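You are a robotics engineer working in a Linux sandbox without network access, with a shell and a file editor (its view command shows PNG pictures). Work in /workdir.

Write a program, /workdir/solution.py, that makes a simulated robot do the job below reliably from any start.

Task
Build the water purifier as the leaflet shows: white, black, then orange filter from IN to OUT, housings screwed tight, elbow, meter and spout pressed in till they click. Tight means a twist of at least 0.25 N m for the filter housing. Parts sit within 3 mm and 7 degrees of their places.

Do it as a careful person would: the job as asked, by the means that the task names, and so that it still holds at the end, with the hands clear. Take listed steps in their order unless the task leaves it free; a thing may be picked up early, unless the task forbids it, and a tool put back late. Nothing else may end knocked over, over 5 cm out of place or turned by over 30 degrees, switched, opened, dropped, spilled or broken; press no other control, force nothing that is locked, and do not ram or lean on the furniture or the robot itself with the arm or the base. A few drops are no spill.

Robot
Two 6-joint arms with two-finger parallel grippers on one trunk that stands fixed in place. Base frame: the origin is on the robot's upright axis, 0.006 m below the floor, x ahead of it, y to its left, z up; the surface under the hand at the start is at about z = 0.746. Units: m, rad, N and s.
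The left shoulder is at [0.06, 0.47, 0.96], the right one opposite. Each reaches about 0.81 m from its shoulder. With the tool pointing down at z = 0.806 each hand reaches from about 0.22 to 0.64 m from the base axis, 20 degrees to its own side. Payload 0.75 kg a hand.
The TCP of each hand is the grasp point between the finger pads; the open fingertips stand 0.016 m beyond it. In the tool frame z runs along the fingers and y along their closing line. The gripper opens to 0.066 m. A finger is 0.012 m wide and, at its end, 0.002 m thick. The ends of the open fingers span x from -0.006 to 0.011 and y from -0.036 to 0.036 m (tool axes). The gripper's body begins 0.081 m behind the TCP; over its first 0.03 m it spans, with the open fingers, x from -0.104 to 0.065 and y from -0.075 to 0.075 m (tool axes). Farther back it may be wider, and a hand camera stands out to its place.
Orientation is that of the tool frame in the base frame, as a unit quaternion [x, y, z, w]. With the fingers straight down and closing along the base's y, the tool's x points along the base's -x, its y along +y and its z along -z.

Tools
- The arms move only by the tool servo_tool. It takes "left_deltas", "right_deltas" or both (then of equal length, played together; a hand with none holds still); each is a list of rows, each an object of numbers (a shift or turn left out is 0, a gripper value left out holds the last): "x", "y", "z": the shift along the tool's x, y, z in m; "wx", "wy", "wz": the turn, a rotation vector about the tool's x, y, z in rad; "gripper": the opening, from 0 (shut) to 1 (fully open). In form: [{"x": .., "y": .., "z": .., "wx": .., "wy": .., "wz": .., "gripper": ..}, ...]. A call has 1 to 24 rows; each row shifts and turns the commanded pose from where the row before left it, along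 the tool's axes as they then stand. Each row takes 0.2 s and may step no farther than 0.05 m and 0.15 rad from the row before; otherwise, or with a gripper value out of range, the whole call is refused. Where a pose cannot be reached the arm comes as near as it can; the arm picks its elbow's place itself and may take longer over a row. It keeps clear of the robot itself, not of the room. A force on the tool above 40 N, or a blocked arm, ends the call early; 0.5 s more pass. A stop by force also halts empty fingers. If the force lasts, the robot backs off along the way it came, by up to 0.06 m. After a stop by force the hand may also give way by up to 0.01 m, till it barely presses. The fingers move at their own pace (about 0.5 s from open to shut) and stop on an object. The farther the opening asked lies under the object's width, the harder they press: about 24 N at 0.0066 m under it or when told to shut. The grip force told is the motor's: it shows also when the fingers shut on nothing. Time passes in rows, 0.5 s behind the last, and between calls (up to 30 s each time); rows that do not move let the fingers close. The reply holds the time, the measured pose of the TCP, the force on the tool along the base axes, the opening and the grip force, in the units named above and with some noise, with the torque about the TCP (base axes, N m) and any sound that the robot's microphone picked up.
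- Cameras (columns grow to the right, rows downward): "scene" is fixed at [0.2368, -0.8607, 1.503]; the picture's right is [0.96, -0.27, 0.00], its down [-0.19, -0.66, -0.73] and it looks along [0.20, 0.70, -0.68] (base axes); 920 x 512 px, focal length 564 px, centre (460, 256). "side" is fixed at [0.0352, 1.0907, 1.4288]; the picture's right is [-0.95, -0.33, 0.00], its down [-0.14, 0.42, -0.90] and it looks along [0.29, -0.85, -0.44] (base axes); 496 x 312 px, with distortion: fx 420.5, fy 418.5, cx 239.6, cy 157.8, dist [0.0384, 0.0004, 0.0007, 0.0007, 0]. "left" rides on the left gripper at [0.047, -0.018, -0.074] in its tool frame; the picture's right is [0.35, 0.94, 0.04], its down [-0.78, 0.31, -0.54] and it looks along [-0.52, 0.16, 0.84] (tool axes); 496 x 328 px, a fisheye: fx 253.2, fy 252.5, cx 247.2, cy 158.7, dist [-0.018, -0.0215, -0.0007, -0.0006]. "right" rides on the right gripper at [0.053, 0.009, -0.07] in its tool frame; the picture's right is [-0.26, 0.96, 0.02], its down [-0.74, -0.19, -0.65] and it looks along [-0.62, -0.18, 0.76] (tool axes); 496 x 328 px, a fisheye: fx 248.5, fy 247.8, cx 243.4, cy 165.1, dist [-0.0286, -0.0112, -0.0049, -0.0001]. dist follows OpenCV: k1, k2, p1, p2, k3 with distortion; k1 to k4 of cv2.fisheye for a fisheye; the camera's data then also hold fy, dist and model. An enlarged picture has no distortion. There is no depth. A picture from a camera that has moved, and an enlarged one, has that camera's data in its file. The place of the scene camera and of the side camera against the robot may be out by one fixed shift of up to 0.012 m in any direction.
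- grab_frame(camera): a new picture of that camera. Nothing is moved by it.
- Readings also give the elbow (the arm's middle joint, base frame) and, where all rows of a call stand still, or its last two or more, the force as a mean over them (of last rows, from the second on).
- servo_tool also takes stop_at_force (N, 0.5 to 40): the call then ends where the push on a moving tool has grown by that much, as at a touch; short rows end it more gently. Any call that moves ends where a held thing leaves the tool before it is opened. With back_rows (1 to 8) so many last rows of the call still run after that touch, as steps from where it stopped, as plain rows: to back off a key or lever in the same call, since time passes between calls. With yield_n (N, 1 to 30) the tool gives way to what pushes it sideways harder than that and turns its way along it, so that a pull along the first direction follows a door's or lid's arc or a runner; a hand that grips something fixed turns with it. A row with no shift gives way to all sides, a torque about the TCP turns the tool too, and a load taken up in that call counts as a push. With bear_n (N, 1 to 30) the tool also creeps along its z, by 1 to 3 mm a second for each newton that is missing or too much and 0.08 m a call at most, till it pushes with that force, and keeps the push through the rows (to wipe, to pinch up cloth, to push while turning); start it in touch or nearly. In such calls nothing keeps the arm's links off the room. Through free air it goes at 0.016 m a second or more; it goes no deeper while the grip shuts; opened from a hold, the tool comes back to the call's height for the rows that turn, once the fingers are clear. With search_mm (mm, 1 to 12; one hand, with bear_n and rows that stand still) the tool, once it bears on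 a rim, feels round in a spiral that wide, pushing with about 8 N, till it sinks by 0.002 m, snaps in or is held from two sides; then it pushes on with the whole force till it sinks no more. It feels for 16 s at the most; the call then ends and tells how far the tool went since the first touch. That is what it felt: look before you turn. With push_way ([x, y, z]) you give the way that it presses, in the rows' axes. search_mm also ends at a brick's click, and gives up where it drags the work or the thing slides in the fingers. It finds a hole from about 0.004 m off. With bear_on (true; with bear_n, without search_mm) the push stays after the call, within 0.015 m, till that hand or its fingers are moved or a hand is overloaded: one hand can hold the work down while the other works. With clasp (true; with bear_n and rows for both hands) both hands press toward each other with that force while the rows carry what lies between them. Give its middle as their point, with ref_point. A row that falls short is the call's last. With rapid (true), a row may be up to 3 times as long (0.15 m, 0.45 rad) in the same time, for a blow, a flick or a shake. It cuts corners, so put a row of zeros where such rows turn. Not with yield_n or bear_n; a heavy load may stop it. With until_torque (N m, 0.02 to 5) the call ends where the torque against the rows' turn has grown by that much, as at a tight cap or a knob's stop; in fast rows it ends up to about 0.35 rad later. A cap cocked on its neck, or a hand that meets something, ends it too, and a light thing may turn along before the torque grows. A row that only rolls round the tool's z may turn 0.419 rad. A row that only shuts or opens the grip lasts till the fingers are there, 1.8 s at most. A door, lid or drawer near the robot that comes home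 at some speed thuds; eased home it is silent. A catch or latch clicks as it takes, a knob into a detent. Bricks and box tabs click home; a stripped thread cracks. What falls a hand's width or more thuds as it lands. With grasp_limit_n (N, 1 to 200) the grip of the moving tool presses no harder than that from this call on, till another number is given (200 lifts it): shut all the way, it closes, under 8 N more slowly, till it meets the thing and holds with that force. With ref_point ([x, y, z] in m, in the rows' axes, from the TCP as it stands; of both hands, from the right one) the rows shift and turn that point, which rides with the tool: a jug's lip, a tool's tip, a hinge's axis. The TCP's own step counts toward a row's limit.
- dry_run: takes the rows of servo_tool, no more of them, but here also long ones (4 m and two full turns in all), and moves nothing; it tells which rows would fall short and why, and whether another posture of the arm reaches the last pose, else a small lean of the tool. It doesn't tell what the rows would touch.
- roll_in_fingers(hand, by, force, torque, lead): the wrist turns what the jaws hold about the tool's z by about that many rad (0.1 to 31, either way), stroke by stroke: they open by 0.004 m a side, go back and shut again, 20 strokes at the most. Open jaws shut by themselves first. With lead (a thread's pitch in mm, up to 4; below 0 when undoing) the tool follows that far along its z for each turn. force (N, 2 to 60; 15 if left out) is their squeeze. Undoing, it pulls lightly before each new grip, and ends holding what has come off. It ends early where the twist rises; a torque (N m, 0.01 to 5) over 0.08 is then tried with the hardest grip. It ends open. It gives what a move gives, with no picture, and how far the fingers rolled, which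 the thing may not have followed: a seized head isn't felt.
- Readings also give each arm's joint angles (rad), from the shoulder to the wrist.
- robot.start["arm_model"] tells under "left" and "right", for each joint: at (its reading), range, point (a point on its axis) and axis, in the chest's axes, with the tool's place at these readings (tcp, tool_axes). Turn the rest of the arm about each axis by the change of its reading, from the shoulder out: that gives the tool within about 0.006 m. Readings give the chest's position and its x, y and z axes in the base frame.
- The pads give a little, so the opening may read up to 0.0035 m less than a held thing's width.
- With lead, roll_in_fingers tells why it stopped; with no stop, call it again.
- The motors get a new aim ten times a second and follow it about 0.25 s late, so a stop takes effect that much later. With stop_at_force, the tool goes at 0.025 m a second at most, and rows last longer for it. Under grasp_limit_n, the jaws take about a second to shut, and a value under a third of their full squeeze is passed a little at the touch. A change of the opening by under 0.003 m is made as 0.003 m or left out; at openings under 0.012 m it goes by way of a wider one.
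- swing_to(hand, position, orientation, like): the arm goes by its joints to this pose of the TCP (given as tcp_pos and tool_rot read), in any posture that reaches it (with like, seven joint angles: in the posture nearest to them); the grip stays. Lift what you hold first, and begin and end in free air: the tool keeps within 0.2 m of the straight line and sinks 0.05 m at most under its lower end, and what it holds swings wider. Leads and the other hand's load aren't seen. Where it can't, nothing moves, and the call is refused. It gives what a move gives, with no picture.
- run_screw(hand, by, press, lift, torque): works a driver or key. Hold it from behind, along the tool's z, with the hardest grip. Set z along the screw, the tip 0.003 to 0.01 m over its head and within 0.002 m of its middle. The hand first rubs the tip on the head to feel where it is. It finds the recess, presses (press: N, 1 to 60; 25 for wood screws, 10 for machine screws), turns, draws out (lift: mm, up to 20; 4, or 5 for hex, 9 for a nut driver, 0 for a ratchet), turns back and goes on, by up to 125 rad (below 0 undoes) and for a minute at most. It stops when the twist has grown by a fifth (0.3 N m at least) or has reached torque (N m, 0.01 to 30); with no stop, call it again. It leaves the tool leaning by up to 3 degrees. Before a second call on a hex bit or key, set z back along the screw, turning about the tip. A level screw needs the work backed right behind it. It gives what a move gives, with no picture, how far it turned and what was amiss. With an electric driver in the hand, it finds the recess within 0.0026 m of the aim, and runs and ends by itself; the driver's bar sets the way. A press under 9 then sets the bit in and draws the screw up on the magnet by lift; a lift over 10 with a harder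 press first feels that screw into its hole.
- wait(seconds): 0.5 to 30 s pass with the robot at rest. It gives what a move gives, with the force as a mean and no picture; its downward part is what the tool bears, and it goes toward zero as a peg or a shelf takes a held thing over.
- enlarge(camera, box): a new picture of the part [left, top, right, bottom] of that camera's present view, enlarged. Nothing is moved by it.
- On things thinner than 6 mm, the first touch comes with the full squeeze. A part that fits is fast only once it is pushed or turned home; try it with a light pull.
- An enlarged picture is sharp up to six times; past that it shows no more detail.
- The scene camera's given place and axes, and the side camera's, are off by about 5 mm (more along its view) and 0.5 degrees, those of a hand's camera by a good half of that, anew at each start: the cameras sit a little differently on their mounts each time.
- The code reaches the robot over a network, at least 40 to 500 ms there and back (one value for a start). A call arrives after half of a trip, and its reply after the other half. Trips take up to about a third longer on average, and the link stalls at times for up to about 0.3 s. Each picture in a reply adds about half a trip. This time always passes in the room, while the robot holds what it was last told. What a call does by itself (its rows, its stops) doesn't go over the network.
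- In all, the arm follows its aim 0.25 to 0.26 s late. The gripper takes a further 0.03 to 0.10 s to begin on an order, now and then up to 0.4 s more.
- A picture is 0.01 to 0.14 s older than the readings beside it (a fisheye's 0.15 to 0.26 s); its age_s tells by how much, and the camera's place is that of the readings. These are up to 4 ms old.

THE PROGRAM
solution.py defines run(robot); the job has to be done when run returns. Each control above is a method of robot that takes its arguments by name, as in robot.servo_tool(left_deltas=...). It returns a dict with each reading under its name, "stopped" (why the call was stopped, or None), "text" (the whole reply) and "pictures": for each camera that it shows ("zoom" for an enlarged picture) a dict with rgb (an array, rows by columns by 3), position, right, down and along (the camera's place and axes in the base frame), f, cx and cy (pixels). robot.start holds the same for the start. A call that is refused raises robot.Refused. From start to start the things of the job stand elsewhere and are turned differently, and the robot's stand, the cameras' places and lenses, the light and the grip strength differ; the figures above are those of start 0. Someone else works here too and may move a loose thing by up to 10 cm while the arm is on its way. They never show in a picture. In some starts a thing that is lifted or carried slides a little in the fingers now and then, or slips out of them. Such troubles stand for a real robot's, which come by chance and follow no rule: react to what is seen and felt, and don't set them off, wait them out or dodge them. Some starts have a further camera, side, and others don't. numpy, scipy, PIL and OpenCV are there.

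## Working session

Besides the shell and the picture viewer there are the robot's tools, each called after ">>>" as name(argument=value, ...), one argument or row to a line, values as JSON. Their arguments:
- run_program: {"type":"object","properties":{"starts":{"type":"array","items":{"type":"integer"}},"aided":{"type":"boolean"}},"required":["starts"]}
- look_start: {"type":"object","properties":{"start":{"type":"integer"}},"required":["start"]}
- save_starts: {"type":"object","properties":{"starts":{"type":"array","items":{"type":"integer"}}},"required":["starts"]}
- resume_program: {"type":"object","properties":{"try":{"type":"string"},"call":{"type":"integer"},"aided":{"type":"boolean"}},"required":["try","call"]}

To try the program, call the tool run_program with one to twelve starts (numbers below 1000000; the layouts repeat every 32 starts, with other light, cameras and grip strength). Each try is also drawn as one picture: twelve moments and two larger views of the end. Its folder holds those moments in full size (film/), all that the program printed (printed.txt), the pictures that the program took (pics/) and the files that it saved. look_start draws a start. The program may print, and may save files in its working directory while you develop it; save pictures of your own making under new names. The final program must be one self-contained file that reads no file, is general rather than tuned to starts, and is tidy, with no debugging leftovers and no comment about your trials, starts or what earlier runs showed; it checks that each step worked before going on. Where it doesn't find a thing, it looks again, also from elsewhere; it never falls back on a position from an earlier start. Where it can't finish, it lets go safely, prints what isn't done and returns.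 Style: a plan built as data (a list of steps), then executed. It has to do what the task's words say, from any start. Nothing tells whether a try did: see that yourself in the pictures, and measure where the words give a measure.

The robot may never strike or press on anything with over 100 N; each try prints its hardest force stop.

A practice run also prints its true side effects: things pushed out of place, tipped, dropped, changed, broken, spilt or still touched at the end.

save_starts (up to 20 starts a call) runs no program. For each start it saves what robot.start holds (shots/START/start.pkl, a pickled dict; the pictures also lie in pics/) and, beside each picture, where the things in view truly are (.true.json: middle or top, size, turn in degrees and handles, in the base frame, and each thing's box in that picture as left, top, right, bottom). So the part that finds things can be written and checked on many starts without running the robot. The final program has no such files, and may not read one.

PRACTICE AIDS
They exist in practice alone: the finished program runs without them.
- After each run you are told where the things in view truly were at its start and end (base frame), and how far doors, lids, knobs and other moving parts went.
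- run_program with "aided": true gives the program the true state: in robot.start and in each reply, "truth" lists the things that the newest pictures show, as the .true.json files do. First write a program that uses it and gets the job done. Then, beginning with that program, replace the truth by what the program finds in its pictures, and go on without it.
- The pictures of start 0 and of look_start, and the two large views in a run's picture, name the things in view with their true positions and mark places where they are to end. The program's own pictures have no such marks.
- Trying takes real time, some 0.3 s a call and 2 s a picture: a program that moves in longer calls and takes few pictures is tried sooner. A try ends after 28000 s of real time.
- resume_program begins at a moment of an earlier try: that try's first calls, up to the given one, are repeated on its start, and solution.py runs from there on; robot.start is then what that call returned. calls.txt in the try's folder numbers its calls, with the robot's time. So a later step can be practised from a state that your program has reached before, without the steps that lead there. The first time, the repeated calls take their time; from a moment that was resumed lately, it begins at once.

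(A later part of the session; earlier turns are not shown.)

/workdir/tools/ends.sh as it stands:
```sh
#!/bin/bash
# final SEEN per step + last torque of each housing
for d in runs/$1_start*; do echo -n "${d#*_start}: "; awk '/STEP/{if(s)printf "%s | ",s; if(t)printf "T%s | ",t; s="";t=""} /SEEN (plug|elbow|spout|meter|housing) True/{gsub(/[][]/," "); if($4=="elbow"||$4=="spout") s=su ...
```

>>> run_program(
  starts=[16,17,18,19,20,21],
)

```text
start 16: the program ran to its end; ended at 1823 s after 1153 calls; force stops 0; side effects: none; picture: runs/027_start16/film.png
truly, at the start (base frame, m): sealing ring middle [0.354, 0.048, 0.761], turned 97.0 degrees; white filter middle [0.345, -0.247, 0.792], turned 2.0 degrees; filter plug middle [0.556, -0.216, 0.753], turned -106.0 degrees; sealing ring middle [0.365, -0.041, 0.761], turned -61.0 degrees; black filter middle [0.6, -0.115, 0.792], turned -17.0 degrees; filter plug middle [0.625, -0.362, 0.753], turned -139.0 degrees; sealing ring middle [0.373, -0.131, 0.761], turned 93.0 degrees; orange filter middle [0.378, -0.466, 0.792], turned -57.0 degrees; filter plug middle [0.605, -0.039, 0.753], turned -19.0 degrees; inlet strainer middle [0.487, -0.379, 0.753], turned 117.0 degrees; flow restrictor middle [0.519, -0.332, 0.753], turned 114.0 degrees; filter housing middle [0.478, 0.19, 0.774], turned 22.0 degrees; filter housing middle [0.629, 0.353, 0.774], turned -32.0 degrees; filter housing middle [0.467, 0.455, 0.774], turned 6.0 degrees; inlet elbow middle [0.465, 0.344, 0.754], turned 20.0 degrees; pressure meter middle [0.274, 0.366, 0.765], turned -126.0 degrees
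truly, at the end (base frame, m): sealing ring middle [0.502, 0.074, 0.777], turned 2.0 degrees; white filter middle [0.502, 0.074, 0.838], turned 76.0 degrees; filter plug middle [0.523, -0.106, 0.886], turned -49.0 degrees; sealing ring middle [0.512, -0.015, 0.777], turned -61.0 degrees; black filter middle [0.513, -0.015, 0.838], turned -179.0 degrees; filter plug middle [0.502, 0.073, 0.886], turned -123.0 degrees; sealing ring middle [0.523, -0.105, 0.777], turned 40.0 degrees; orange filter middle [0.523, -0.105, 0.838], turned 49.0 degrees; inlet strainer middle [0.421, 0.099, 0.783], turned -131.0 degrees; flow restrictor middle [0.45, -0.149, 0.783], turned -32.0 degrees; filter housing middle [0.502, 0.074, 0.841], turned 176.0 degrees; filter housing middle [0.513, -0.016, 0.841], turned 4.0 degrees; filter housing middle [0.523, -0.105, 0.841], turned 123.0 degrees; inlet elbow middle [0.42, 0.106, 0.821], turned -83.0 degrees; pressure meter middle [0.43, 0.02, 0.797], turned 30.0 degrees; outlet spout middle [0.427, -0.154, 0.853], turned -79.0 degrees
DONE 218:plug was hemmed in|486:housing is not where it was
calls 1153 pics 276 sim 1822s cpu 78s mem 335MB

start 17: the program ran to its end; ended at 1636 s after 1187 calls; force stops 0; side effects: none; picture: runs/027_start17/film.png
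truly, at the start (base frame, m): sealing ring middle [0.302, 0.032, 0.765], turned 92.0 degrees; white filter middle [0.49, -0.312, 0.796], turned -152.0 degrees; filter plug middle [0.58, -0.004, 0.757], turned -150.0 degrees; sealing ring middle [0.305, -0.061, 0.765], turned 91.0 degrees; black filter middle [0.61, -0.146, 0.796], turned 97.0 degrees; filter plug middle [0.492, 0.119, 0.757], turned 13.0 degrees; sealing ring middle [0.31, -0.151, 0.765], turned -88.0 degrees; orange filter middle [0.324, -0.296, 0.796], turned 116.0 degrees; filter plug middle [0.443, -0.305, 0.757], turned -17.0 degrees; inlet strainer middle [0.579, -0.327, 0.758], turned 74.0 degrees; flow restrictor middle [0.373, -0.14, 0.758], turned 43.0 degrees; filter housing middle [0.595, 0.115, 0.778], turned 63.0 degrees; filter housing middle [0.61, 0.269, 0.778], turned -21.0 degrees; filter housing middle [0.498, 0.353, 0.778], turned 84.0 degrees; inlet elbow middle [0.438, 0.183, 0.758], turned -95.0 degrees; pressure meter middle [0.369, 0.406, 0.77], turned 81.0 degrees
truly, at the end (base frame, m): sealing ring middle [0.49, 0.031, 0.781], turned -168.0 degrees; white filter middle [0.49, 0.031, 0.842], turned -53.0 degrees; filter plug middle [0.49, 0.032, 0.89], turned 151.0 degrees; sealing ring middle [0.49, -0.149, 0.781], turned -131.0 degrees; black filter middle [0.49, -0.059, 0.842], turned 88.0 degrees; filter plug middle [0.49, -0.148, 0.89], turned 113.0 degrees; sealing ring middle [0.491, -0.059, 0.781], turned 69.0 degrees; orange filter middle [0.49, -0.149, 0.842], turned -35.0 degrees; filter plug middle [0.49, -0.059, 0.89], turned -125.0 degrees; inlet strainer middle [0.412, 0.067, 0.788], turned -170.0 degrees; flow restrictor middle [0.412, -0.184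, 0.788], turned 25.0 degrees; filter housing middle [0.49, -0.059, 0.845], turned -33.0 degrees; filter housing middle [0.49, -0.149, 0.845], turned 108.0 degrees; filter housing middle [0.49, 0.031, 0.845], turned 160.0 degrees; inlet elbow middle [0.412, 0.074, 0.825], turned -90.0 degrees; pressure meter middle [0.412, -0.014, 0.802], turned -111.0 degrees
DONE 
calls 1187 pics 291 sim 1636s cpu 75s mem 219MB

start 18: the program ran to its end; ended at 1958 s after 1165 calls; force stops 0; side effects: none; picture: runs/027_start18/film.png
truly, at the start (base frame, m): sealing ring middle [0.362, -0.056, 0.758], turned 81.0 degrees; white filter middle [0.499, -0.304, 0.789], turned 64.0 degrees; filter plug middle [0.607, -0.15, 0.75], turned 36.0 degrees; sealing ring middle [0.344, -0.148, 0.758], turned 78.0 degrees; black filter middle [0.339, -0.426, 0.789], turned -169.0 degrees; filter plug middle [0.5, -0.477, 0.75], turned -167.0 degrees; sealing ring middle [0.323, -0.232, 0.758], turned 77.0 degrees; orange filter middle [0.601, -0.495, 0.789], turned -92.0 degrees; filter plug middle [0.612, -0.3, 0.75], turned 155.0 degrees; inlet strainer middle [0.333, 0.37, 0.751], turned 91.0 degrees; flow restrictor middle [0.443, -0.29, 0.751], turned 139.0 degrees; filter housing middle [0.642, 0.121, 0.771], turned 32.0 degrees; filter housing middle [0.711, 0.368, 0.771], turned 38.0 degrees; filter housing middle [0.525, 0.157, 0.771], turned -121.0 degrees; inlet elbow middle [0.375, 0.143, 0.751], turned 134.0 degrees; pressure meter middle [0.605, 0.315, 0.763], turned -7.0 degrees
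truly, at the end (base frame, m): sealing ring middle [0.533, 0.043, 0.774], turned 112.0 degrees; white filter middle [0.533, 0.043, 0.835], turned 128.0 degrees; filter plug middle [0.514, -0.137, 0.883], turned -40.0 degrees; sealing ring middle [0.524, -0.046, 0.774], turned 120.0 degrees; black filter middle [0.524, -0.047, 0.835], turned 16.0 degrees; filter plug middle [0.533, 0.043, 0.883], turned 136.0 degrees; sealing ring middle [0.515, -0.136, 0.774], turned 21.0 degrees; orange filter middle [0.515, -0.137, 0.835], turned 82.0 degrees; filter plug middle [0.524, -0.047, 0.883], turned -101.0 degrees; inlet strainer middle [0.459, 0.085, 0.781], turned -56.0 degrees; flow restrictor middle [0.434, -0.163, 0.781], turned -56.0 degrees; filter housing middle [0.515, -0.136, 0.838], turned 73.0 degrees; filter housing middle [0.524, -0.047, 0.838], turned 154.0 degrees; filter housing middle [0.533, 0.043, 0.838], turned 103.0 degrees; inlet elbow middle [0.46, 0.093, 0.818], turned -96.0 degrees; pressure meter middle [0.451, 0.006, 0.795], turned 47.0 degrees
DONE 
calls 1165 pics 275 sim 1957s cpu 99s mem 278MB

start 19: the program ran to its end; ended at 1772 s after 1216 calls; force stops 0; side effects: none; picture: runs/027_start19/film.png
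truly, at the start (base frame, m): sealing ring middle [0.357, -0.04, 0.763], turned -69.0 degrees; white filter middle [0.664, -0.489, 0.794], turned 132.0 degrees; filter plug middle [0.414, -0.088, 0.755], turned 174.0 degrees; sealing ring middle [0.352, -0.132, 0.763], turned -95.0 degrees; black filter middle [0.62, -0.322, 0.794], turned -152.0 degrees; filter plug middle [0.603, -0.168, 0.755], turned -136.0 degrees; sealing ring middle [0.348, -0.223, 0.763], turned 86.0 degrees; orange filter middle [0.408, -0.454, 0.794], turned -108.0 degrees; filter plug middle [0.445, -0.527, 0.755], turned -63.0 degrees; inlet strainer middle [0.487, -0.381, 0.756], turned 95.0 degrees; flow restrictor middle [0.561, -0.613, 0.756], turned -18.0 degrees; filter housing middle [0.395, 0.369, 0.776], turned -156.0 degrees; filter housing middle [0.614, 0.104, 0.776], turned 54.0 degrees; filter housing middle [0.503, 0.144, 0.776], turned 103.0 degrees; inlet elbow middle [0.555, 0.255, 0.756], turned -108.0 degrees; pressure meter middle [0.395, 0.167, 0.774], turned 92.0 degrees
truly, at the end (base frame, m): sealing ring middle [0.54, -0.24, 0.779], turned -142.0 degrees; white filter middle [0.555, -0.061, 0.84], turned -131.0 degrees; filter plug middle [0.547, -0.151, 0.888], turned -80.0 degrees; sealing ring middle [0.547, -0.15, 0.779], turned -159.0 degrees; black filter middle [0.547, -0.151, 0.84], turned -45.0 degrees; sealing ring middle [0.555, -0.06, 0.779], turned -79.0 degrees; orange filter middle [0.54, -0.24, 0.84], turned 138.0 degrees; inlet strainer middle [0.48, -0.02, 0.786], turned -64.0 degrees; filter housing middle [0.554, -0.061, 0.843], turned 157.0 degrees; filter housing middle [0.54, -0.24, 0.843], turned -49.0 degrees; filter housing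 middle [0.547, -0.151, 0.843], turned -23.0 degrees; inlet elbow middle [0.48, -0.013, 0.823], turned -95.0 degrees; pressure meter middle [0.473, -0.099, 0.8], turned 67.0 degrees; outlet spout middle [0.436, -0.267, 0.855], turned -94.0 degrees
DONE 1074:meter is not where it was|1084:meter is not where it was
calls 1216 pics 305 sim 1772s cpu 74s mem 251MB

start 20: the program ran to its end; ended at 474 s after 390 calls; force stops 0; side effects: none; picture: runs/027_start20/film.png
truly, at the start (base frame, m): sealing ring middle [0.33, 0.11, 0.758], turned 95.0 degrees; white filter middle [0.565, -0.193, 0.789], turned 88.0 degrees; filter plug middle [0.591, 0.014, 0.75], turned 24.0 degrees; sealing ring middle [0.343, 0.021, 0.758], turned 103.0 degrees; black filter middle [0.633, -0.121, 0.789], turned 38.0 degrees; filter plug middle [0.617, 0.113, 0.75], turned -27.0 degrees; sealing ring middle [0.356, -0.067, 0.758], turned -78.0 degrees; orange filter middle [0.585, -0.306, 0.789], turned 113.0 degrees; filter plug middle [0.7, -0.242, 0.75], turned -13.0 degrees; inlet strainer middle [0.452, -0.214, 0.75], turned 120.0 degrees; flow restrictor middle [0.407, -0.441, 0.75], turned 84.0 degrees; filter housing middle [0.368, 0.455, 0.771], turned 97.0 degrees; filter housing middle [0.531, 0.231, 0.771], turned 25.0 degrees; filter housing middle [0.42, 0.3, 0.771], turned -131.0 degrees; inlet elbow middle [0.582, 0.496, 0.751], turned 175.0 degrees; pressure meter middle [0.601, 0.34, 0.762], turned 20.0 degrees
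truly, at the end (base frame, m): sealing ring middle [0.521, -0.076, 0.774], turned 64.0 degrees; white filter middle [0.5, 0.103, 0.835], turned 52.0 degrees; filter plug middle [0.591, 0.014, 0.75], turned 24.0 degrees; sealing ring middle [0.499, 0.103, 0.774], turned 158.0 degrees; black filter middle [0.51, 0.014, 0.835], turned 65.0 degrees; filter plug middle [0.51, 0.015, 0.883], turned -40.0 degrees; sealing ring middle [0.51, 0.014, 0.774], turned -72.0 degrees; orange filter middle [0.521, -0.076, 0.835], turned -109.0 degrees; filter plug middle [0.5, 0.103, 0.883], turned 49.0 degrees; inlet strainer middle [0.452, -0.214, 0.75], turned 120.0 degrees; flow restrictor middle [0.407, -0.441, 0.75], turned 84.0 degrees; filter housing middle [0.368, 0.455, 0.771], turned 97.0 degrees; filter housing middle [0.531, 0.231, 0.771], turned 25.0 degrees; filter housing middle [0.42, 0.3, 0.771], turned -131.0 degrees; inlet elbow middle [0.582, 0.496, 0.751], turned 175.0 degrees; pressure meter middle [0.601, 0.34, 0.762], turned 20.0 degrees
FAILED 13 push a plug into the orange filter 386:no hand can bring plug to its place|386:no hand can bring plug to its place|386:no hand can bring plug to its place|386:no hand can bring plug to its place|386:no hand can bring plug to its place|386:no hand can bring plug to its place|386:no hand can bring plug to its place
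calls 390 pics 136 sim 474s cpu 67s mem 288MB

start 21: the program ran to its end; ended at 1679 s after 1175 calls; force stops 0; side effects: none; picture: runs/027_start21/film.png
truly, at the start (base frame, m): sealing ring middle [0.313, 0.008, 0.762], turned -63.0 degrees; white filter middle [0.795, -0.259, 0.793], turned 159.0 degrees; filter plug middle [0.458, -0.256, 0.754], turned -93.0 degrees; sealing ring middle [0.325, -0.08, 0.762], turned 96.0 degrees; black filter middle [0.757, -0.346, 0.793], turned -55.0 degrees; filter plug middle [0.632, -0.153, 0.754], turned 88.0 degrees; sealing ring middle [0.336, -0.17, 0.762], turned -65.0 degrees; orange filter middle [0.356, -0.387, 0.793], turned 151.0 degrees; filter plug middle [0.585, -0.298, 0.754], turned 93.0 degrees; inlet strainer middle [0.383, -0.043, 0.754], turned 110.0 degrees; flow restrictor middle [0.605, -0.094, 0.754], turned -118.0 degrees; filter housing middle [0.426, 0.257, 0.775], turned -95.0 degrees; filter housing middle [0.455, 0.404, 0.775], turned 72.0 degrees; filter housing middle [0.646, 0.266, 0.775], turned -171.0 degrees; inlet elbow middle [0.367, 0.135, 0.755], turned 67.0 degrees; pressure meter middle [0.364, 0.337, 0.766], turned 116.0 degrees
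truly, at the end (base frame, m): sealing ring middle [0.513, 0.048, 0.778], turned -140.0 degrees; white filter middle [0.512, 0.049, 0.839], turned -137.0 degrees; filter plug middle [0.52, -0.042, 0.887], turned -108.0 degrees; sealing ring middle [0.527, -0.131, 0.778], turned -131.0 degrees; black filter middle [0.52, -0.041, 0.839], turned -90.0 degrees; filter plug middle [0.529, -0.13, 0.887], turned 131.0 degrees; sealing ring middle [0.519, -0.041, 0.778], turned 117.0 degrees; orange filter middle [0.527, -0.13, 0.839], turned 35.0 degrees; filter plug middle [0.513, 0.048, 0.887], turned 98.0 degrees; inlet strainer middle [0.432, 0.077, 0.784], turned 85.0 degrees; flow restrictor middle [0.451, -0.173, 0.784], turned 71.0 degrees; filter housing middle [0.512, 0.048, 0.842], turned 96.0 degrees; filter housing middle [0.52, -0.041, 0.842], turned 167.0 degrees; filter housing middle [0.527, -0.131, 0.842], turned -138.0 degrees; inlet elbow middle [0.431, 0.084, 0.822], turned -85.0 degrees; pressure meter middle [0.438, -0.003, 0.798], turned -89.0 degrees
DONE 932:elbow needs another hold
calls 1175 pics 289 sim 1679s cpu 71s mem 287MB
```

```bash
cd /workdir && tools/ends.sh 027; ls runs/027_start20 runs/027_start20/snap 2>/dev/null | head -40; cat tools/log.sh; cat tools/off.py; tail -30 runs/027_start20/printed.txt | cut -c1-250
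```

```text
16: p-30.1 | p102.7 | p104.7 | p103.3 | h4.6 | T0.52 | h4.9 | T0.57 | h4.7 | T0.86 | el 21.1 y89.6 | m2.7 | sp 20.3 y-175.6 | 
17: h-30.1 | p102.6 | p102.6 | p102.7 | h5. | T0.82 | h5. | T1.17 | h5. | T1.23 | el 21.1 y90.4 | m2.8 | sp 21. y179.9 | 
18: p102.8 | p102.8 | p102.9 | h5. | T0.62 | h4.7 | T0.74 | h5. | T0.84 | el 21.1 y90.1 | sp 21.4 y-179.3 | m2.7 | sp 20.9 y-179.3 | 
19: p-29.9 | p102.8 | p102.7 | p102.6 | h5. | T0.7 | h4.9 | T0.57 | h4.9 | T0.77 | el 21.1 y89.4 | m2.7 | sp 20.8 y179.8 | 
20: p103. | p102.5 | 
21: p102.6 | p102.7 | p102.8 | h5.1 | T0.74 | h4.9 | T0.65 | h5. | T1.13 | el 21.1 y90.3 | m2.8 | sp 20.7 y179.7 | 
runs/027_start20:
calls.txt
film
film.png
fit
log.txt
moves.pkl
pics
printed.txt
snap
solution.py
state

runs/027_start20/snap:
0389_end_scene.jpg
0390_end_side.jpg
#!/bin/bash
# log.sh run lo hi [all]: log lines without moves and good manifold fits
if [ -n "$4" ]; then pat='XXXX'; else pat='  move|see .* manifold True'; fi
awk -v a=$2 -v b=$3 '$1>=a && $1<=b {$2=""; print}' /workdir/runs/$1/log.txt | sed 's/ move/  move/' | grep -Ev "$pat" | tr -s ' ' | cut -c1-150
import os; os.environ['OMP_NUM_THREADS']='1'; os.environ['OPENBLAS_NUM_THREADS']='1'
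os.makedirs('/tmp/off',exist_ok=True); os.chdir('/tmp/off')
exec(open('/workdir/tools/lib.py').read()); exec(compile(open('/workdir/tools/dev.py').read(),'dev.py','exec'))
def pic(run,n,name='zoom'):
    p=glob.glob(f'/workdir/runs/{run}/pics/{n:03d}_{name}.png')[0]; d=json.load(open(p[:-4]+'.json')); d={k:np.array(v) if isinstance(v,list) else v for k,v in d.items()}; d['rgb']=cv2.imread(p)[...,::-1].copy(); return d
def state(run,tag): return undump(f'/workdir/runs/{run}/state/{tag}.pkl')
class Fake:
    Refused=Exception
    def __init__(s,run,n=0): s.run=run; s.files=sorted(glob.glob(f'/workdir/runs/{run}/pics/*_zoom.png')); s.i=n
    def enlarge(s,camera,box): s.i+=1; return {'pictures':{'zoom':pic(s.run,int(os.path.basename(s.files[s.i-1])[:3]))}}
TN={'sealing ring':'ring','filter plug':'plug','inlet strainer':'strainer','flow restrictor':'restrictor','filter housing':'housing','inlet elbow':'elbow','pressure meter':'meter'}
def truth(n):
    out={}
    for f in glob.glob(f'/workdir/shots/{n}/pics/*.true.json'):
        d=json.load(open(f)); d=d if isinstance(d,list) else d['things']
        for t in d: out[(t['name'],tuple(t['centre']))]=(TN.get(t['name'],t['name']),np.array(t['centre']))
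    return list(out.values())
def pic_at(run,call):
    calls=[l.split() for l in open(f'/workdir/runs/{run}/calls.txt')]; k=sum(c[3]=='enlarge' for c in calls[:call]); f=sorted(glob.glob(f'/workdir/runs/{run}/pics/*_zoom.png'),key=lambda p:int(os.path.basename(p).split('_')[0]))
    return pic(run,int(os.path.basename(f[k-1]).split('_')[0]))
def cam_at(run,call):
    l=open(f'/workdir/runs/{run}/calls.txt').readlines()[call-1]; return next(n for n in ('scene','side','left','right') if n in l)
def view_at(c,run,call,name):
    p=pic_at(run,call)
    if name in HANDS: c.arms[name].read(picture_pose(p)@inverse(c.arms[name].mount))
    return View(p,c.cameras[name])
def looks(run,what,lo=0,hi=9999):
    out=[]
    for l in open(f'/workdir/runs/{run}/log.txt'):
        w=l.split()
        if len(w)>4 and w[2]=='see' and what in l and lo<=int(w[0])<=hi: out.append((int(w[0]),w[3]))
    return list(dict.fromkeys(out))
FAILED 13 push a plug into the orange filter 386:no hand can bring plug to its place|386:no hand can bring plug to its place|386:no hand can bring plug to its place|386:no hand can bring plug to its place|386:no hand can bring plug to its place|386:n
calls 390 pics 136 sim 474s cpu 67s mem 288MB
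```

```bash
cd /workdir && cat src/h_reach.py
```

```text
# ---------------------------------------------------------------------------------------------- grasps and relays

# The hand's frame in the part's frame, the part's width between the fingers, and how much the hold is disliked.
Hold = namedtuple("Hold", "frame width cost")
# One carry: the part, the arm, its hold, where the part is let go, and whether that is its goal.
Leg = namedtuple("Leg", "thing arm hold stop last")


class Stop(namedtuple("Stop", "base local entries push", defaults=((0.0,), 0))):
    """A part's pose on a frame where it is taken or let go, the heights over that at which it enters or meets
    something, and the hardest push that it gets there."""

    @property
    def pose(self):
        return self.base.pose @ self.local

    def offset(self, thing):
        return thing.pose[:3, 3] - self.pose[:3, 3]

    def holds(self, thing):
        """Whether the part has entered what takes it here."""
        offset, entry = self.offset(thing), self.entries[-1]
        return entry > 0 and norm(offset[:2]) < 5 * MM and offset[2] < min(entry - 2.5 * MM, 7 * MM)


AZIMUTHS = frames(np.zeros(3), spin(2, np.arange(0, 360, 10) * DEG))
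BACKING = 0.06
HOVER = 0.018
LEG_COST = 2.0
# The ports in which a fitting may stand loosely for a new hold, and how deep it then stands.
RELAY_PORTS = {"elbow": ("IN",), "spout": ("OUT", "METER")}
LOOSE_DEPTH = 0.014
PORT_INSERTS = {"IN": "strainer", "OUT": "restrictor"}


def opening_for(width):
    return min(width + 14 * MM, 3 * width, FULL_OPENING)


def way_back(name, hand):
    """The shift by which open fingers leave a part: upward, as far as that keeps it between them; but from the spout,
    whose arch may be in that way, they draw straight back."""
    if name == "spout":
        return -0.11 * hand[..., :3, 2]
    closing = hand[..., :3, 1]
    return BACKING * unit(Z - closing * closing[..., 2:] - 0.01 * hand[..., :3, 2])


def hand_on(grip, closing, approach):
    """The hand's frame on a part that it holds at the grip."""
    rotation, tip = np.c_[cross(closing, approach), closing, approach], FINGER[0, 2]
    origin = grip.point - rotation @ (3.45 - 0.08 * grip.bite, 0, tip - grip.bite)
    if grip.floor is not None and approach[2] < -0.45:
        pad = origin + np.array([(x, 0, tip - back) for back in range(12)
                                 for x in np.linspace(-1.55 - 0.365 * back, 8.45 + 0.2 * back, 11)]) @ rotation.T
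        rise = max(grip.floor - pad[:, 2].min(), 0) * Z
        touching = pad[np.abs((pad + rise - grip.point)[:, 2]) < 1.5]
        origin = origin + rise + (grip.point - touching.mean(0)) * (1, 1, 0)
    return pose(origin * MM, rotation)


@functools.cache
def holds_of(name):
    """The ways to hold a part; those of a round one stand for every turn about its axis."""
    kind, holds = KINDS[name], []

    def gap(hand, balls):
        return (kind.shape.distance(apply(hand, balls[:, :3])) - balls[:, 3]).min()

    for grip in kind.grips:
        ways = [Y] if kind.round else [turn(angle * DEG * Z) @ X for angle in range(0, 180, 15)]
        wide, shut = np.vstack([finger_balls(opening_for(grip.width * MM)), BODY * MM]), finger_balls(grip.width * MM)
        for closing, tilt, flip in itertools.product(ways if grip.closing is None else [grip.closing],
                                                     np.arange(0 if kind.round else -170, 181, 10) * DEG, (1, -1)):
            frame = hand_on(grip, flip * closing, turn(closing * tilt) @ -Z)
            if gap(frame, wide) > 2.5 * MM and gap(frame, shut) > -1.5 * MM:
                holds.append(Hold(frame, grip.width * MM, grip.cost + 0.25 * min(tilt ** 2, 1.2)))
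    return holds


def posture_costs(arm, name, hands, rise):
    """The strain of taking or leaving a part with the hand at each of these frames."""
    backs, lifts = hands.copy(), hands.copy()
    backs[..., :3, 3] += way_back(name, hands)
    lifts[..., 2, 3] += rise
    q = arm.posture(np.stack([hands, backs, lifts]))
    slanted = np.abs(hands[..., 2, 1])
    mishaps = sum((step_size(hands, shunned) < 3) * (np.linalg.norm((hands - shunned)[..., 3], axis=-1) < 0.015)
                  for shunned in arm.shunned)
    return np.where((np.ptp(q, axis=0).max(-1) < 1.3) & (hands[..., 2, 2] < 0.05) & (slanted < 0.75),
                    strain(q).max(0) + strain(q[0]) + 2 * slanted ** 2 + 0.7 * mishaps, np.inf)


def room_costs(cell, arm, thing, place, hands, width, foreseen):
    """How tight it is for the open hand to come to each of these frames: by the part itself, and by all else."""
    backs = way_back(thing.name, hands)
    shares = np.linspace(0, 1, 12 if thing.name == "spout" else 4) ** 1.3
    ways = np.repeat(hands[:, None], len(shares), axis=1)
    ways[..., :3, 3] += backs[:, None] * shares[:, None]
    middles, radii = arm.balls(arm.posture(ways), opening_for(width))
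    own = gaps_to(thing.shape, place, middles, radii).min((1, 2)) / (opening_for(width) - width) * 2
    gaps = np.min([clearances(cell, middles, radii, [thing])]
                  + [gaps_to(*obstacle, middles, radii) for obstacle in foreseen], axis=0)
    tips, body = gaps[..., radii == 0].min((1, 2)), gaps[..., radii > 0].min((1, 2))
    costs = 0.6 * ramp(-tips, -4 * MM, 0) ** 2 + 3 * ramp(-tips, 0.5 * MM, 2.5 * MM) + 1.5 * ramp(-body, -0.02, 0) ** 2
    return (np.where(own > 0.3, 3 * ramp(-own, -0.8, 0) ** 2, np.inf),
            np.where((tips > -2.5 * MM) & (body > 2 * MM), costs, np.inf))


def overhung(cell, thing):
    """Whether a loose part would be knocked from below as this one is lifted."""
    points = apply(thing.pose, thing.shape.skin) + np.linspace(0.015, 0.075, 7)[:, None, None] * Z
    return any(gaps_to(other.shape, other.pose, points, np.zeros(1)).min() < -2 * MM
               for other in cell.loose if other is not thing)


def free_spots(cell, thing, rest, apart, count):
    """Spots on the table, in its frame, with room for the part in that resting pose."""
    low, high, sides = cell.ground.min_bound, cell.ground.max_bound, cell.ground.equations
    spots = np.stack(np.meshgrid(*(np.arange(a, b, 0.02) for a, b in zip(low, high)), [0]), -1).reshape(-1, 3)
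    spots = spots[(spots[:, :2] @ sides[:, :2].T + sides[:, 2]).max(1) < -0.01]
    radius = np.linalg.norm(apply(rest, thing.shape.skin)[:, :2], axis=1).max()
    columns = apply(cell.table.pose, spots[:, None] + np.array([0.004, 0.02, 0.06])[:, None] * Z)
    room = np.min([gaps_to(other.shape, other.pose, columns, np.array(radius)).min(1)
                   for other in cell.known if other is not thing], axis=0)
    room = np.minimum(room, 0.035) - 0.01 * np.linalg.norm(spots - (0.4, 0, 0), axis=1)
    return list(spots[peaks(spots, room, apart, count, 0.008)])


def table_stops(cell, thing):
    """Where the part may be put down on the table, in each way that it can stand or lie."""
    stops = []
    for down in thing.kind.relays:
        rest = resting(thing.shape, down)
        if thing.kind.round and abs(down[2]) == 1:
            stops += [Stop(cell.table, shifted(rest, spot)) for spot in free_spots(cell, thing, rest, 0.05, 60)]
        else:
            stops += [Stop(cell.table, pose(spot) @ spun @ rest)
                      for spot in free_spots(cell, thing, rest, 0.09, 24) for spun in AZIMUTHS[::3]]
    return stops


def port_stops(cell, thing, later=False):
    """Where a fitting may stand loosely: in its ports, if they are free and have their inserts, now or later."""
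    ports = [port for port in RELAY_PORTS.get(thing.name, ())
             if later or all(insert.fitted for insert in cell.named(PORT_INSERTS.get(port)))]
    feet = [np.array(PORTS[port]) * MM - LOOSE_DEPTH * Z for port in ports]
    others = [inverse(cell.manifold.pose) @ other.pose
              for other in cell.known if other.name in FITTINGS and other is not thing]
    return [Stop(cell.manifold, pose(foot) @ spun, (LOOSE_DEPTH,)) for foot in feet for spun in AZIMUTHS[::3]
            if all(norm(other[:3, 3] - foot) > 0.01 for other in others)]


def ledge_stops(cell, thing):
    """Where a round part may stand for a moment on the manifold."""
    spots = [apply(cell.manifold.local, np.array([-0.064, y, 0])) for y in (-0.07, -0.045, -0.02)]
    return [Stop(cell.table, pose(spot)) for spot in spots if thing.kind.round
            and all(norm(other.local[:2, 3] - spot[:2]) > 0.09 for other in cell.loose if other is not thing)]


class Carries:
    """The cheapest chain of carries that takes a part to the first of the stops, by way of the others if need be.

    The room for the hand is checked only where a chain needs it. Foreseen obstacles are pairs of a shape and its
    pose; with early, the part goes to a relay now, before they are there."""

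    def __init__(self, cell, thing, stops, foreseen=(), early=False):
        self.cell, self.thing, self.foreseen, self.early = cell, thing, foreseen, early
        self.stops = [Stop(thing.parent, thing.local, (thing.depth,))] + stops
        bearer = cell.arm_with(thing)
        holds = holds_of(thing.name) + ([Hold(inverse(thing.local), bearer.opening + MM, 2)] if bearer else [])
        self.options = [(arm, hold) for arm in cell.arms.values() for hold in holds]
        self.azimuths = AZIMUTHS if thing.kind.round else AZIMUTHS[:1]
        self.costs = np.full((len(self.stops), len(self.options), len(self.azimuths)), np.inf, np.float32)
        self.checked = np.zeros(self.costs.shape[:2], bool)
        turned = self.azimuths @ np.array([hold.frame for hold in holds])[:, None]
        dislikes = np.array([hold.cost for hold in holds])[:, None] + np.zeros(turned.shape[:2])
        for i, stop in enumerate(self.stops):
            hands = stop.pose @ turned
            lows = hands[..., 2, 3] + (hands[..., 2, :3] @ (BODY[:, :3] * MM).T - BODY[:, 3] * MM).min(-1)
            for costs, arm in zip(np.split(self.costs[i], 2), cell.arms.values()):
                wrists = hands[..., :3, 3] - HAND_LENGTH * hands[..., :3, 2] - SHOULDERS[arm.side]
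                fine = (lows > cell.table.pose[2, 3]) & ((wrists ** 2).sum(-1) < 0.61 ** 2) & (hands[..., 2, 2] < 0.05)
                costs[fine] = (posture_costs(arm, thing.name, hands[fine], stop.entries[0] + HOVER)
                               + (dislikes[fine] + LEG_COST) / 2)
        self.held = (1 + HANDS.index(bearer.side)) * len(holds) - 1 if bearer else None
        if bearer:
            self.costs[0], self.checked[0] = np.inf, True
            self.costs[0, self.held, 0] = 0
        elif overhung(cell, thing):
            self.costs[0] = np.inf
        elif stops and stops[0].holds(thing) and not thing.kind.round:
            swings = [arm.posture(stops[0].pose @ turned) - arm.posture(thing.pose @ turned)
                      for arm in cell.arms.values()]
            self.costs[0] += np.abs(np.vstack(swings)).max(-1) > np.pi
        self.least = self.costs.min(2)

    def check(self, i, k):
        (arm, hold), place, fine = self.options[k], self.stops[i].pose, np.isfinite(self.costs[i, k])
        own, others = room_costs(self.cell, arm, self.thing, place, place @ self.azimuths[fine] @ hold.frame,
                                 hold.width, () if self.early and i == 0 else self.foreseen)
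        self.costs[i, k, fine] += others if k == self.held else others + own
        self.least[i, k], self.checked[i, k] = self.costs[i, k].min(), True

    def chain(self):
        """The cost of the cheapest chain, and its carries, each as (from, option, to)."""
        totals, trail = np.where(np.arange(len(self.stops)) == 0, 0, np.inf), {}
        for count in range(4):
            taken = totals[:, None] + self.least
            taken[0 if count else 1:2] = np.inf
            left = taken.min(0) + self.least
            if self.early and not count:
                left[1] = np.inf
            for i in np.flatnonzero(left.min(1) < totals):
                k = left[i].argmin()
                totals[i], trail[i] = left[i, k], (taken[:, k].argmin(), k, i)
        carries = [trail[1]] if 1 in trail else []
        while carries and carries[0][0] != 0:
            carries.insert(0, trail[carries[0][0]])
        return totals[1], carries

    def best(self):
        """The cost of the cheapest chain that has room, and its first leg."""
        for _ in range(600):
            cost, carries = self.chain()
            if not carries:
                break
            unchecked = {(i, k) for start, k, end in carries for i in (start, end) if not self.checked[i, k]}
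            for i, k in unchecked:
                self.check(i, k)
            if not unchecked:
                start, k, end = carries[0]
                (arm, hold), stop = self.options[k], self.stops[end]
                taken, left = (self.azimuths[self.costs[i, k].argmin()] for i in (start, end))
                return cost, Leg(self.thing, arm, hold._replace(frame=taken @ hold.frame),
                                 stop._replace(local=stop.local @ left @ inverse(taken)), end == 1)
        return np.inf, None


def cheapest(choices):
    return min((carries.best() for carries in choices), key=lambda plan: plan[0], default=(np.inf, None))


def next_leg(cell, things, goal, foreseen=()):
    """The cost of bringing the handiest of the parts to the goal, and the first leg of that."""
    cost, leg = cheapest(Carries(cell, thing, [goal], foreseen) for thing in things)
    if cost < 2 * LEG_COST + 0.3:
        return cost, leg
    relays = [table_stops(cell, thing) + ledge_stops(cell, thing) + port_stops(cell, thing, bool(foreseen))
              for thing in things]
    return cheapest(Carries(cell, thing, [goal] + stops, foreseen) for thing, stops in zip(things, relays))


def early_leg(cell, thing, goal, foreseen):
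    """The cost of bringing the part to the goal if it is first set aside on the table, and that first leg."""
    return Carries(cell, thing, [goal] + table_stops(cell, thing), foreseen, early=True).best()


def better_early(cell, thing, goal, foreseen):
    """Whether the foreseen obstacles would make the part much harder to fetch than it is now."""
    if all(norm((place[:3, 3] - thing.middle)[:2]) > 0.25 for _, place in foreseen):
        return False
    with cell.without([other for other in cell.loose if other is not thing]):
        late = next_leg(cell, [thing], goal, foreseen)[0]
        return late > 2 * LEG_COST + 1 and early_leg(cell, thing, goal, foreseen)[0] + 1 < late


def clearing_leg(cell, thing, wanted):
    """The leg, if any, that takes a part out of the way of the wanted one: to a spare port, or else to the table."""
    stops = [stop for stop in table_stops(cell, thing) if norm((stop.pose[:3, 3] - wanted.middle)[:2]) > 0.2]
    stops.sort(key=lambda stop: step_size(stop.pose, thing.pose) + stop.pose[0, 3] / 0.03)
    for some in (port_stops(cell, thing) if wanted.name != "meter" else [], stops[:12], stops[12:80]):
        leg = cheapest(Carries(cell, thing, [stop]) for stop in some)[1]
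        if leg:
            return leg._replace(last=False)
    return None


def resting_leg(cell, thing):
    """The leg, if any, that puts a held part down on the nearest free spot, with the least turn that lets it rest."""
    down = -thing.pose[2, :3]
    spun = turn(yaw_of(down) * Z) if thing.kind.round else np.eye(3)
    for way in sorted((spun @ way for way in thing.kind.downs), key=lambda way: angle_between(way, down)):
        rest = resting(thing.shape, way)
        rest = pose(rotation=thing.pose[:3, :3] @ turn_onto(unit(way), down) @ rest[:3, :3].T) @ rest
        for spot in sorted(free_spots(cell, thing, rest, 0.05, 60), key=lambda spot: norm((spot - thing.middle)[:2])):
            leg = Carries(cell, thing, [Stop(cell.table, shifted(rest, spot))]).best()[1]
            if leg:
                return leg._replace(last=False)
    return None


def longest_stroke(cell, thing):
    """The leg whose hold can turn an upright part farthest clockwise from where it takes it, and that angle."""
    carries, best, best_worth = Carries(cell, thing, []), None, 0
    for k in np.flatnonzero(np.isfinite(carries.costs[0]).sum(1) > 2):
        carries.check(0, k)
        (arm, hold), costs = carries.options[k], carries.costs[0, k] - LEG_COST / 2
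        q = arm.posture(thing.pose @ AZIMUTHS @ hold.frame)
        smooth = np.abs(q - np.roll(q, 1, axis=0)).max(1) < 0.5
        for first, count in itertools.product(range(len(AZIMUTHS)), range(2, 19)):
            passed = np.arange(first, first - count - 1, -1)
            worth = smooth[passed[:-1]].all() * (count - 1.7) / (1.5 + hold.cost + costs[passed].max())
            if worth > best_worth:
                taken = hold._replace(frame=AZIMUTHS[first] @ hold.frame)
                best, best_worth = (Leg(thing, arm, taken, carries.stops[0], False), count * 10 * DEG), worth
    if not best:
        raise Trouble(f"no room to turn the {thing.name}")
    return best
```

```bash
cd /workdir && cat src/k_run.py; grep -n "def set_aside" -A32 src/j_work.py; grep -n "def fit" -A50 src/j_work.py | head -120; ls runs/027_start20/state; tools/log.sh 027_start20 150 390 | grep -v " see " | head -50
```

```text
# ---------------------------------------------------------------------------------------------------- the plan

Step = namedtuple("Step", "words action arguments", defaults=((),))


def on_boss(part, colour, height, entries, release, push):
    return Seat(part, "manifold", (0, BOSSES[colour], height), 0, entries, release, push)


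def in_port(part, port, yaw, depth, release_depth, push):
    x, y, top = PORTS[port]
    return Seat(part, "manifold", (x, y, top - depth), yaw, (top,), top - release_depth, push)


RING_STEPS = [Step(f"lay a ring round the {colour} filter's boss", Builder.place,
                   [on_boss("ring", colour, 0, (17,), 17, 0)]) for colour in BOSSES]
FILTER_STEPS = [Step(f"set the {colour} filter on its spigot", Builder.place,
                     [on_boss(f"{colour} filter", colour, 16, (32,), 16, 12)]) for colour in BOSSES]
PLUG_STEPS = [Step(f"push a plug into the {colour} filter", Builder.place,
                   [Seat("plug", f"{colour} filter", (0, 0, 86.5), 0, (95,), 86.5, 24)]) for colour in BOSSES]
HOUSING_STEPS = [Step(f"screw a housing tight over the {colour} filter", Builder.screw_on,
                      [on_boss("housing", colour, 5, (120, 16), 11, 4)]) for colour in ("black", "white", "orange")]
PORT_STEPS = [
    Step("put the strainer into IN", Builder.place, [in_port("strainer", "IN", 0, 38, 7, 0)]),
    Step("put the restrictor into OUT", Builder.place, [in_port("restrictor", "OUT", 0, 38, 7, 0)]),
    Step("click the elbow into IN", Builder.click_in, [in_port("elbow", "IN", 90, 17, 17, 30)]),
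    Step("click the meter into its port", Builder.click_in, [in_port("meter", "METER", 0, 17, 17, 30)]),
    Step("click the spout into OUT", Builder.click_in, [in_port("spout", "OUT", 180, 17, 17, 30)]),
]
SPOUT_AHEAD = Step("bring the spout over early if the meter would bar its way", Builder.stand_loosely,
                   [PORT_STEPS[4].arguments[0].loosely, PORT_STEPS[3].arguments[0]])
SEATS = [step.arguments[0] for step in FILTER_STEPS + PLUG_STEPS + HOUSING_STEPS + PORT_STEPS]
SET_ASIDE = Step("set aside the parts that would get out of reach", Builder.set_aside, [SEATS])
WITHDRAW = Step("take the hands away", Builder.withdraw)
PLAN = [
    Step("look over the table", Builder.survey),
    *(Step(f"learn the errors of the {side} arm", Builder.calibrate, [side]) for side in HANDS),
    Step("find the remaining parts", Builder.find_the_rest),
    *RING_STEPS,
    SET_ASIDE,
    *FILTER_STEPS,
    *PLUG_STEPS,
    SET_ASIDE,
    *HOUSING_STEPS,
    *PORT_STEPS[:3],
    SPOUT_AHEAD,
    *PORT_STEPS[3:],
    WITHDRAW,
]
ATTEMPTS = 12


def attempt(builder, step):
    """Does the step, again after each mishap; gives the last mishap if it could not be done."""
    mishap = None
    for _ in range(ATTEMPTS):
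        try:
            builder.free_hands()
            step.action(builder, *step.arguments)
            return None
        except Exception as trouble:
            mishap = trouble
    return mishap


def run(robot):
    builder = Builder(robot)
    for done, step in enumerate(PLAN):
        mishap = attempt(builder, step)
        if mishap:
            attempt(builder, WITHDRAW)
            print(f"Stopped, because {mishap}. Not done: {'; '.join(step.words for step in PLAN[done:-1])}.")
            return
    print("The purifier is built.")
325:    def set_aside(self, seats):
326-        """Moves the parts that would be out of reach behind the manifold once those before them stand on it."""
327-        cell, homes, foreseen = self.cell, {"manifold": pose()}, []
328-        for i, seat in enumerate(seats):
329-            goal = seat.stop(cell)
330-            goal = goal._replace(base=cell.manifold, local=homes[seat.base] @ goal.local)
331-            if all(later.part != seat.part for later in seats[i + 1:]):
332-                for thing in cell.named(seat.part):
333-                    if not thing.parent and thing.last_seen is not None:
334-                        self.locate(thing)
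335-                    if cell.arm_with(thing) or (thing in cell.loose and better_early(cell, thing, goal, foreseen)):
336-                        with contextlib.suppress(OutOfReach):
337-                            self.see_left(self.carry([thing], lambda some: early_leg(cell, some[0], goal, foreseen)[1]))
338-            homes[seat.part] = homes[seat.base] @ seat.home
339-            foreseen.append((KINDS[seat.part].shape, cell.manifold.pose @ homes[seat.part]))
340-
341-    def stand_loosely(self, seat, barring):
342-        """Stands a fitting loosely in its port now, if the part of the other seat would bar its way there later."""
343-        cell, goal = self.cell, seat.stop(self.cell)
344-        thing, foreseen = cell.named(seat.part)[0], [(KINDS[barring.part].shape, barring.stop(cell).pose)]
345-        leg = thing in cell.loose and next_leg(cell, [thing], goal, foreseen)[1]
346-        if not (leg and leg.last):
347-            self.bring(seat, lambda fitting: fitting.parent is goal.base and goal.holds(fitting))
348-
349-    def place(self, seat):
350-        self.bring(seat, seat.has).fitted = True
351-
352-    def click_in(self, seat):
353-        self.bring(seat, lambda thing: thing.clicked and seat.has(thing)).fitted = True
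354-
355-    def swivel(self, leg, start, end, push=None, **options):
356-        """Turns the hand clockwise about the axis of the part, from one angle past the leg's hold to another."""
357-        place, angles = leg.thing.pose, np.linspace(start, end, 2 + int(abs(end - start) / (7.5 * DEG)))[1:]
s0.pkl
s1.pkl
s10.pkl
s11.pkl
s12.pkl
s13.pkl
s2.pkl
s3.pkl
s4.pkl
s5.pkl
s6.pkl
s7.pkl
s8.pkl
s9.pkl
150 at [-0.2 -1. 22.3 -0.1 0. 0.1]
151 at [ 0.2 -0.4 18.9 0.2 0.2 -0.2]
152 at [-0.7 -0.1 16.4 -0.2 -0.1 0.2]
158 SEEN ring True [-0.1 0.1 0.3 -0. -0. 0. ]
158 STEP 6 lay a ring round the orange filter's boss
158 LEG ring 2.6 0.2s right tilt 40>40 w5 from [330.4 109. 757. ] to [ 0. -90. 17.] yaw -40 True
167 CLOSED ring op 3.1 of 5.0 [-0.2 0.9 0.4 0. 0. -0.1]
172 INHAND ring [ 0.4 0.4 -0.6 -0.6 -0.4 -0.1]
172 LEG ring 2.3 0.0s right held tilt 40>40 w4 from [329.9 108.7 788.4] to [ 0. -90. 17.] yaw -40 True
174 at [ -0.1 -89.5 29.8 -0.1 -0.1 -40.1]
178 INHAND ring [ 0.1 0.1 0.2 -0.3 0.2 -0. ]
179 at [ -0.5 -89.7 24.3 0. -0.1 -40. ]
180 at [ 0.2 -90. 21.9 0.1 0. -40. ]
181 at [ 0.6 -90.4 19.4 -0. 0.1 -40. ]
182 at [ 0.5 -91.1 15.4 -0. 0.2 -40.3]
188 SEEN ring True [ 0.2 -90.2 -0.1 -0. -0.2 -0. ]
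188 STEP 7 set aside the parts that would get out of reach
188 LEG plug 3.2 0.0s left tilt 50>50 w24 from [615.4 110. 749.3] to [ 0. -90. 102.5] yaw -10 True
188 LEG plug 3.0 0.1s right tilt 40>40 w24 from [ 698.5 -243.9 749.3] to [ 0. -90. 102.5] yaw -40 True
188 LEG plug inf 0.3s
188 LEG housing 2.6 0.1s left tilt 40>50 w59 from [418.9 298. 770.2] to [ 0. -90. 11.] yaw -50 True
188 LEG housing 2.7 0.1s left tilt 41>50 w59 from [530.7 229.2 770.2] to [ 0. -90. 11.] yaw -60 True
188 LEG strainer 2.5 0.1s right tilt 40>40 w12 from [ 452. -215.8 749.8] to [-78. 125. 31.] yaw 70 True
188 LEG spout 5.1 5.0s right tilt 50>50 w12 from [310.5 199.9 801.4] to [ -78. -125. 21.] yaw 180 True
188 STEP 8 set the white filter on its spigot
188 LEG white filter 2.4 0.0s right tilt 50>50 w38 from [ 564.7 -194.5 788.3] to [ 0. 90. 16.] yaw -40 True
197 CLOSED white filter op 36.7 of 38.5 [ 1. -0.2 -0.6 0. 0. -0.2]
201 INHAND white filter [-0.4 -0.4 0.1 0.1 -0.1 0.1]
201 LEG white filter 2.2 0.0s right held tilt 50>50 w38 from [ 564. -194.2 820.3] to [ 0. 90. 16.] yaw -40 True
205 at [ 1.1 91.2 46.1 -0.4 -0. -39.8]
209 INHAND white filter [-0. -0.1 0.7 -0.1 0.1 0. ]
210 at [ -0.3 90.9 38.9 0.2 -0.3 -40.1]
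211 at [ -0. 89.8 36.4 0.1 -0.1 -40.2]
212 at [ 0.5 90.6 35.8 -0.1 -0.2 -40.1]
213 at [ 0.2 89.7 32.7 -0.2 0.2 -39.6]
214 at [ 0.4 89.9 30.2 -0.1 0.1 -39.9]
215 at [ 0.6 90. 30. -0.1 0. -40.1]
216 at [ -2.2 88.3 21. 0.4 0.4 -40.1]
217 at [ 0.3 89.5 16.1 0.4 0.3 -40.2]
218 at [ 1.9 90.8 16. -0.2 0. -40. ]
219 at [ 0.8 89.8 16.1 -0. 0. -40.4]
220 at [ 0.4 89.4 16.4 -0.2 0.2 -39.6]
227 SEEN white filter True [ 0. 90.2 16.2 -0.4 -0.4 -40.6]
227 STEP 9 set the black filter on its spigot
227 LEG black filter 2.1 0.0s right tilt 40>40 w38 from [ 632.2 -122.1 788.1] to [ 0. 0. 16.] yaw -40 True
237 CLOSED black filter op 36.3 of 38.5 [-0.4 -0.8 -0.1 0.2 -0. 0.1]
243 INHAND black filter [-0.4 -0.4 0.4 -0.4 -0.2 0. ]
243 LEG black filter 2.0 0.0s right held tilt 40>40 w37 from [ 632.2 -122.7 816.5] to [ 0. 0. 16.] yaw 20 True
245 at [ 1.3 -2.1 43.9 0.1 0.1 20. ]
249 INHAND black filter [-0.2 -0.1 0. -0. -0.1 0. ]
```

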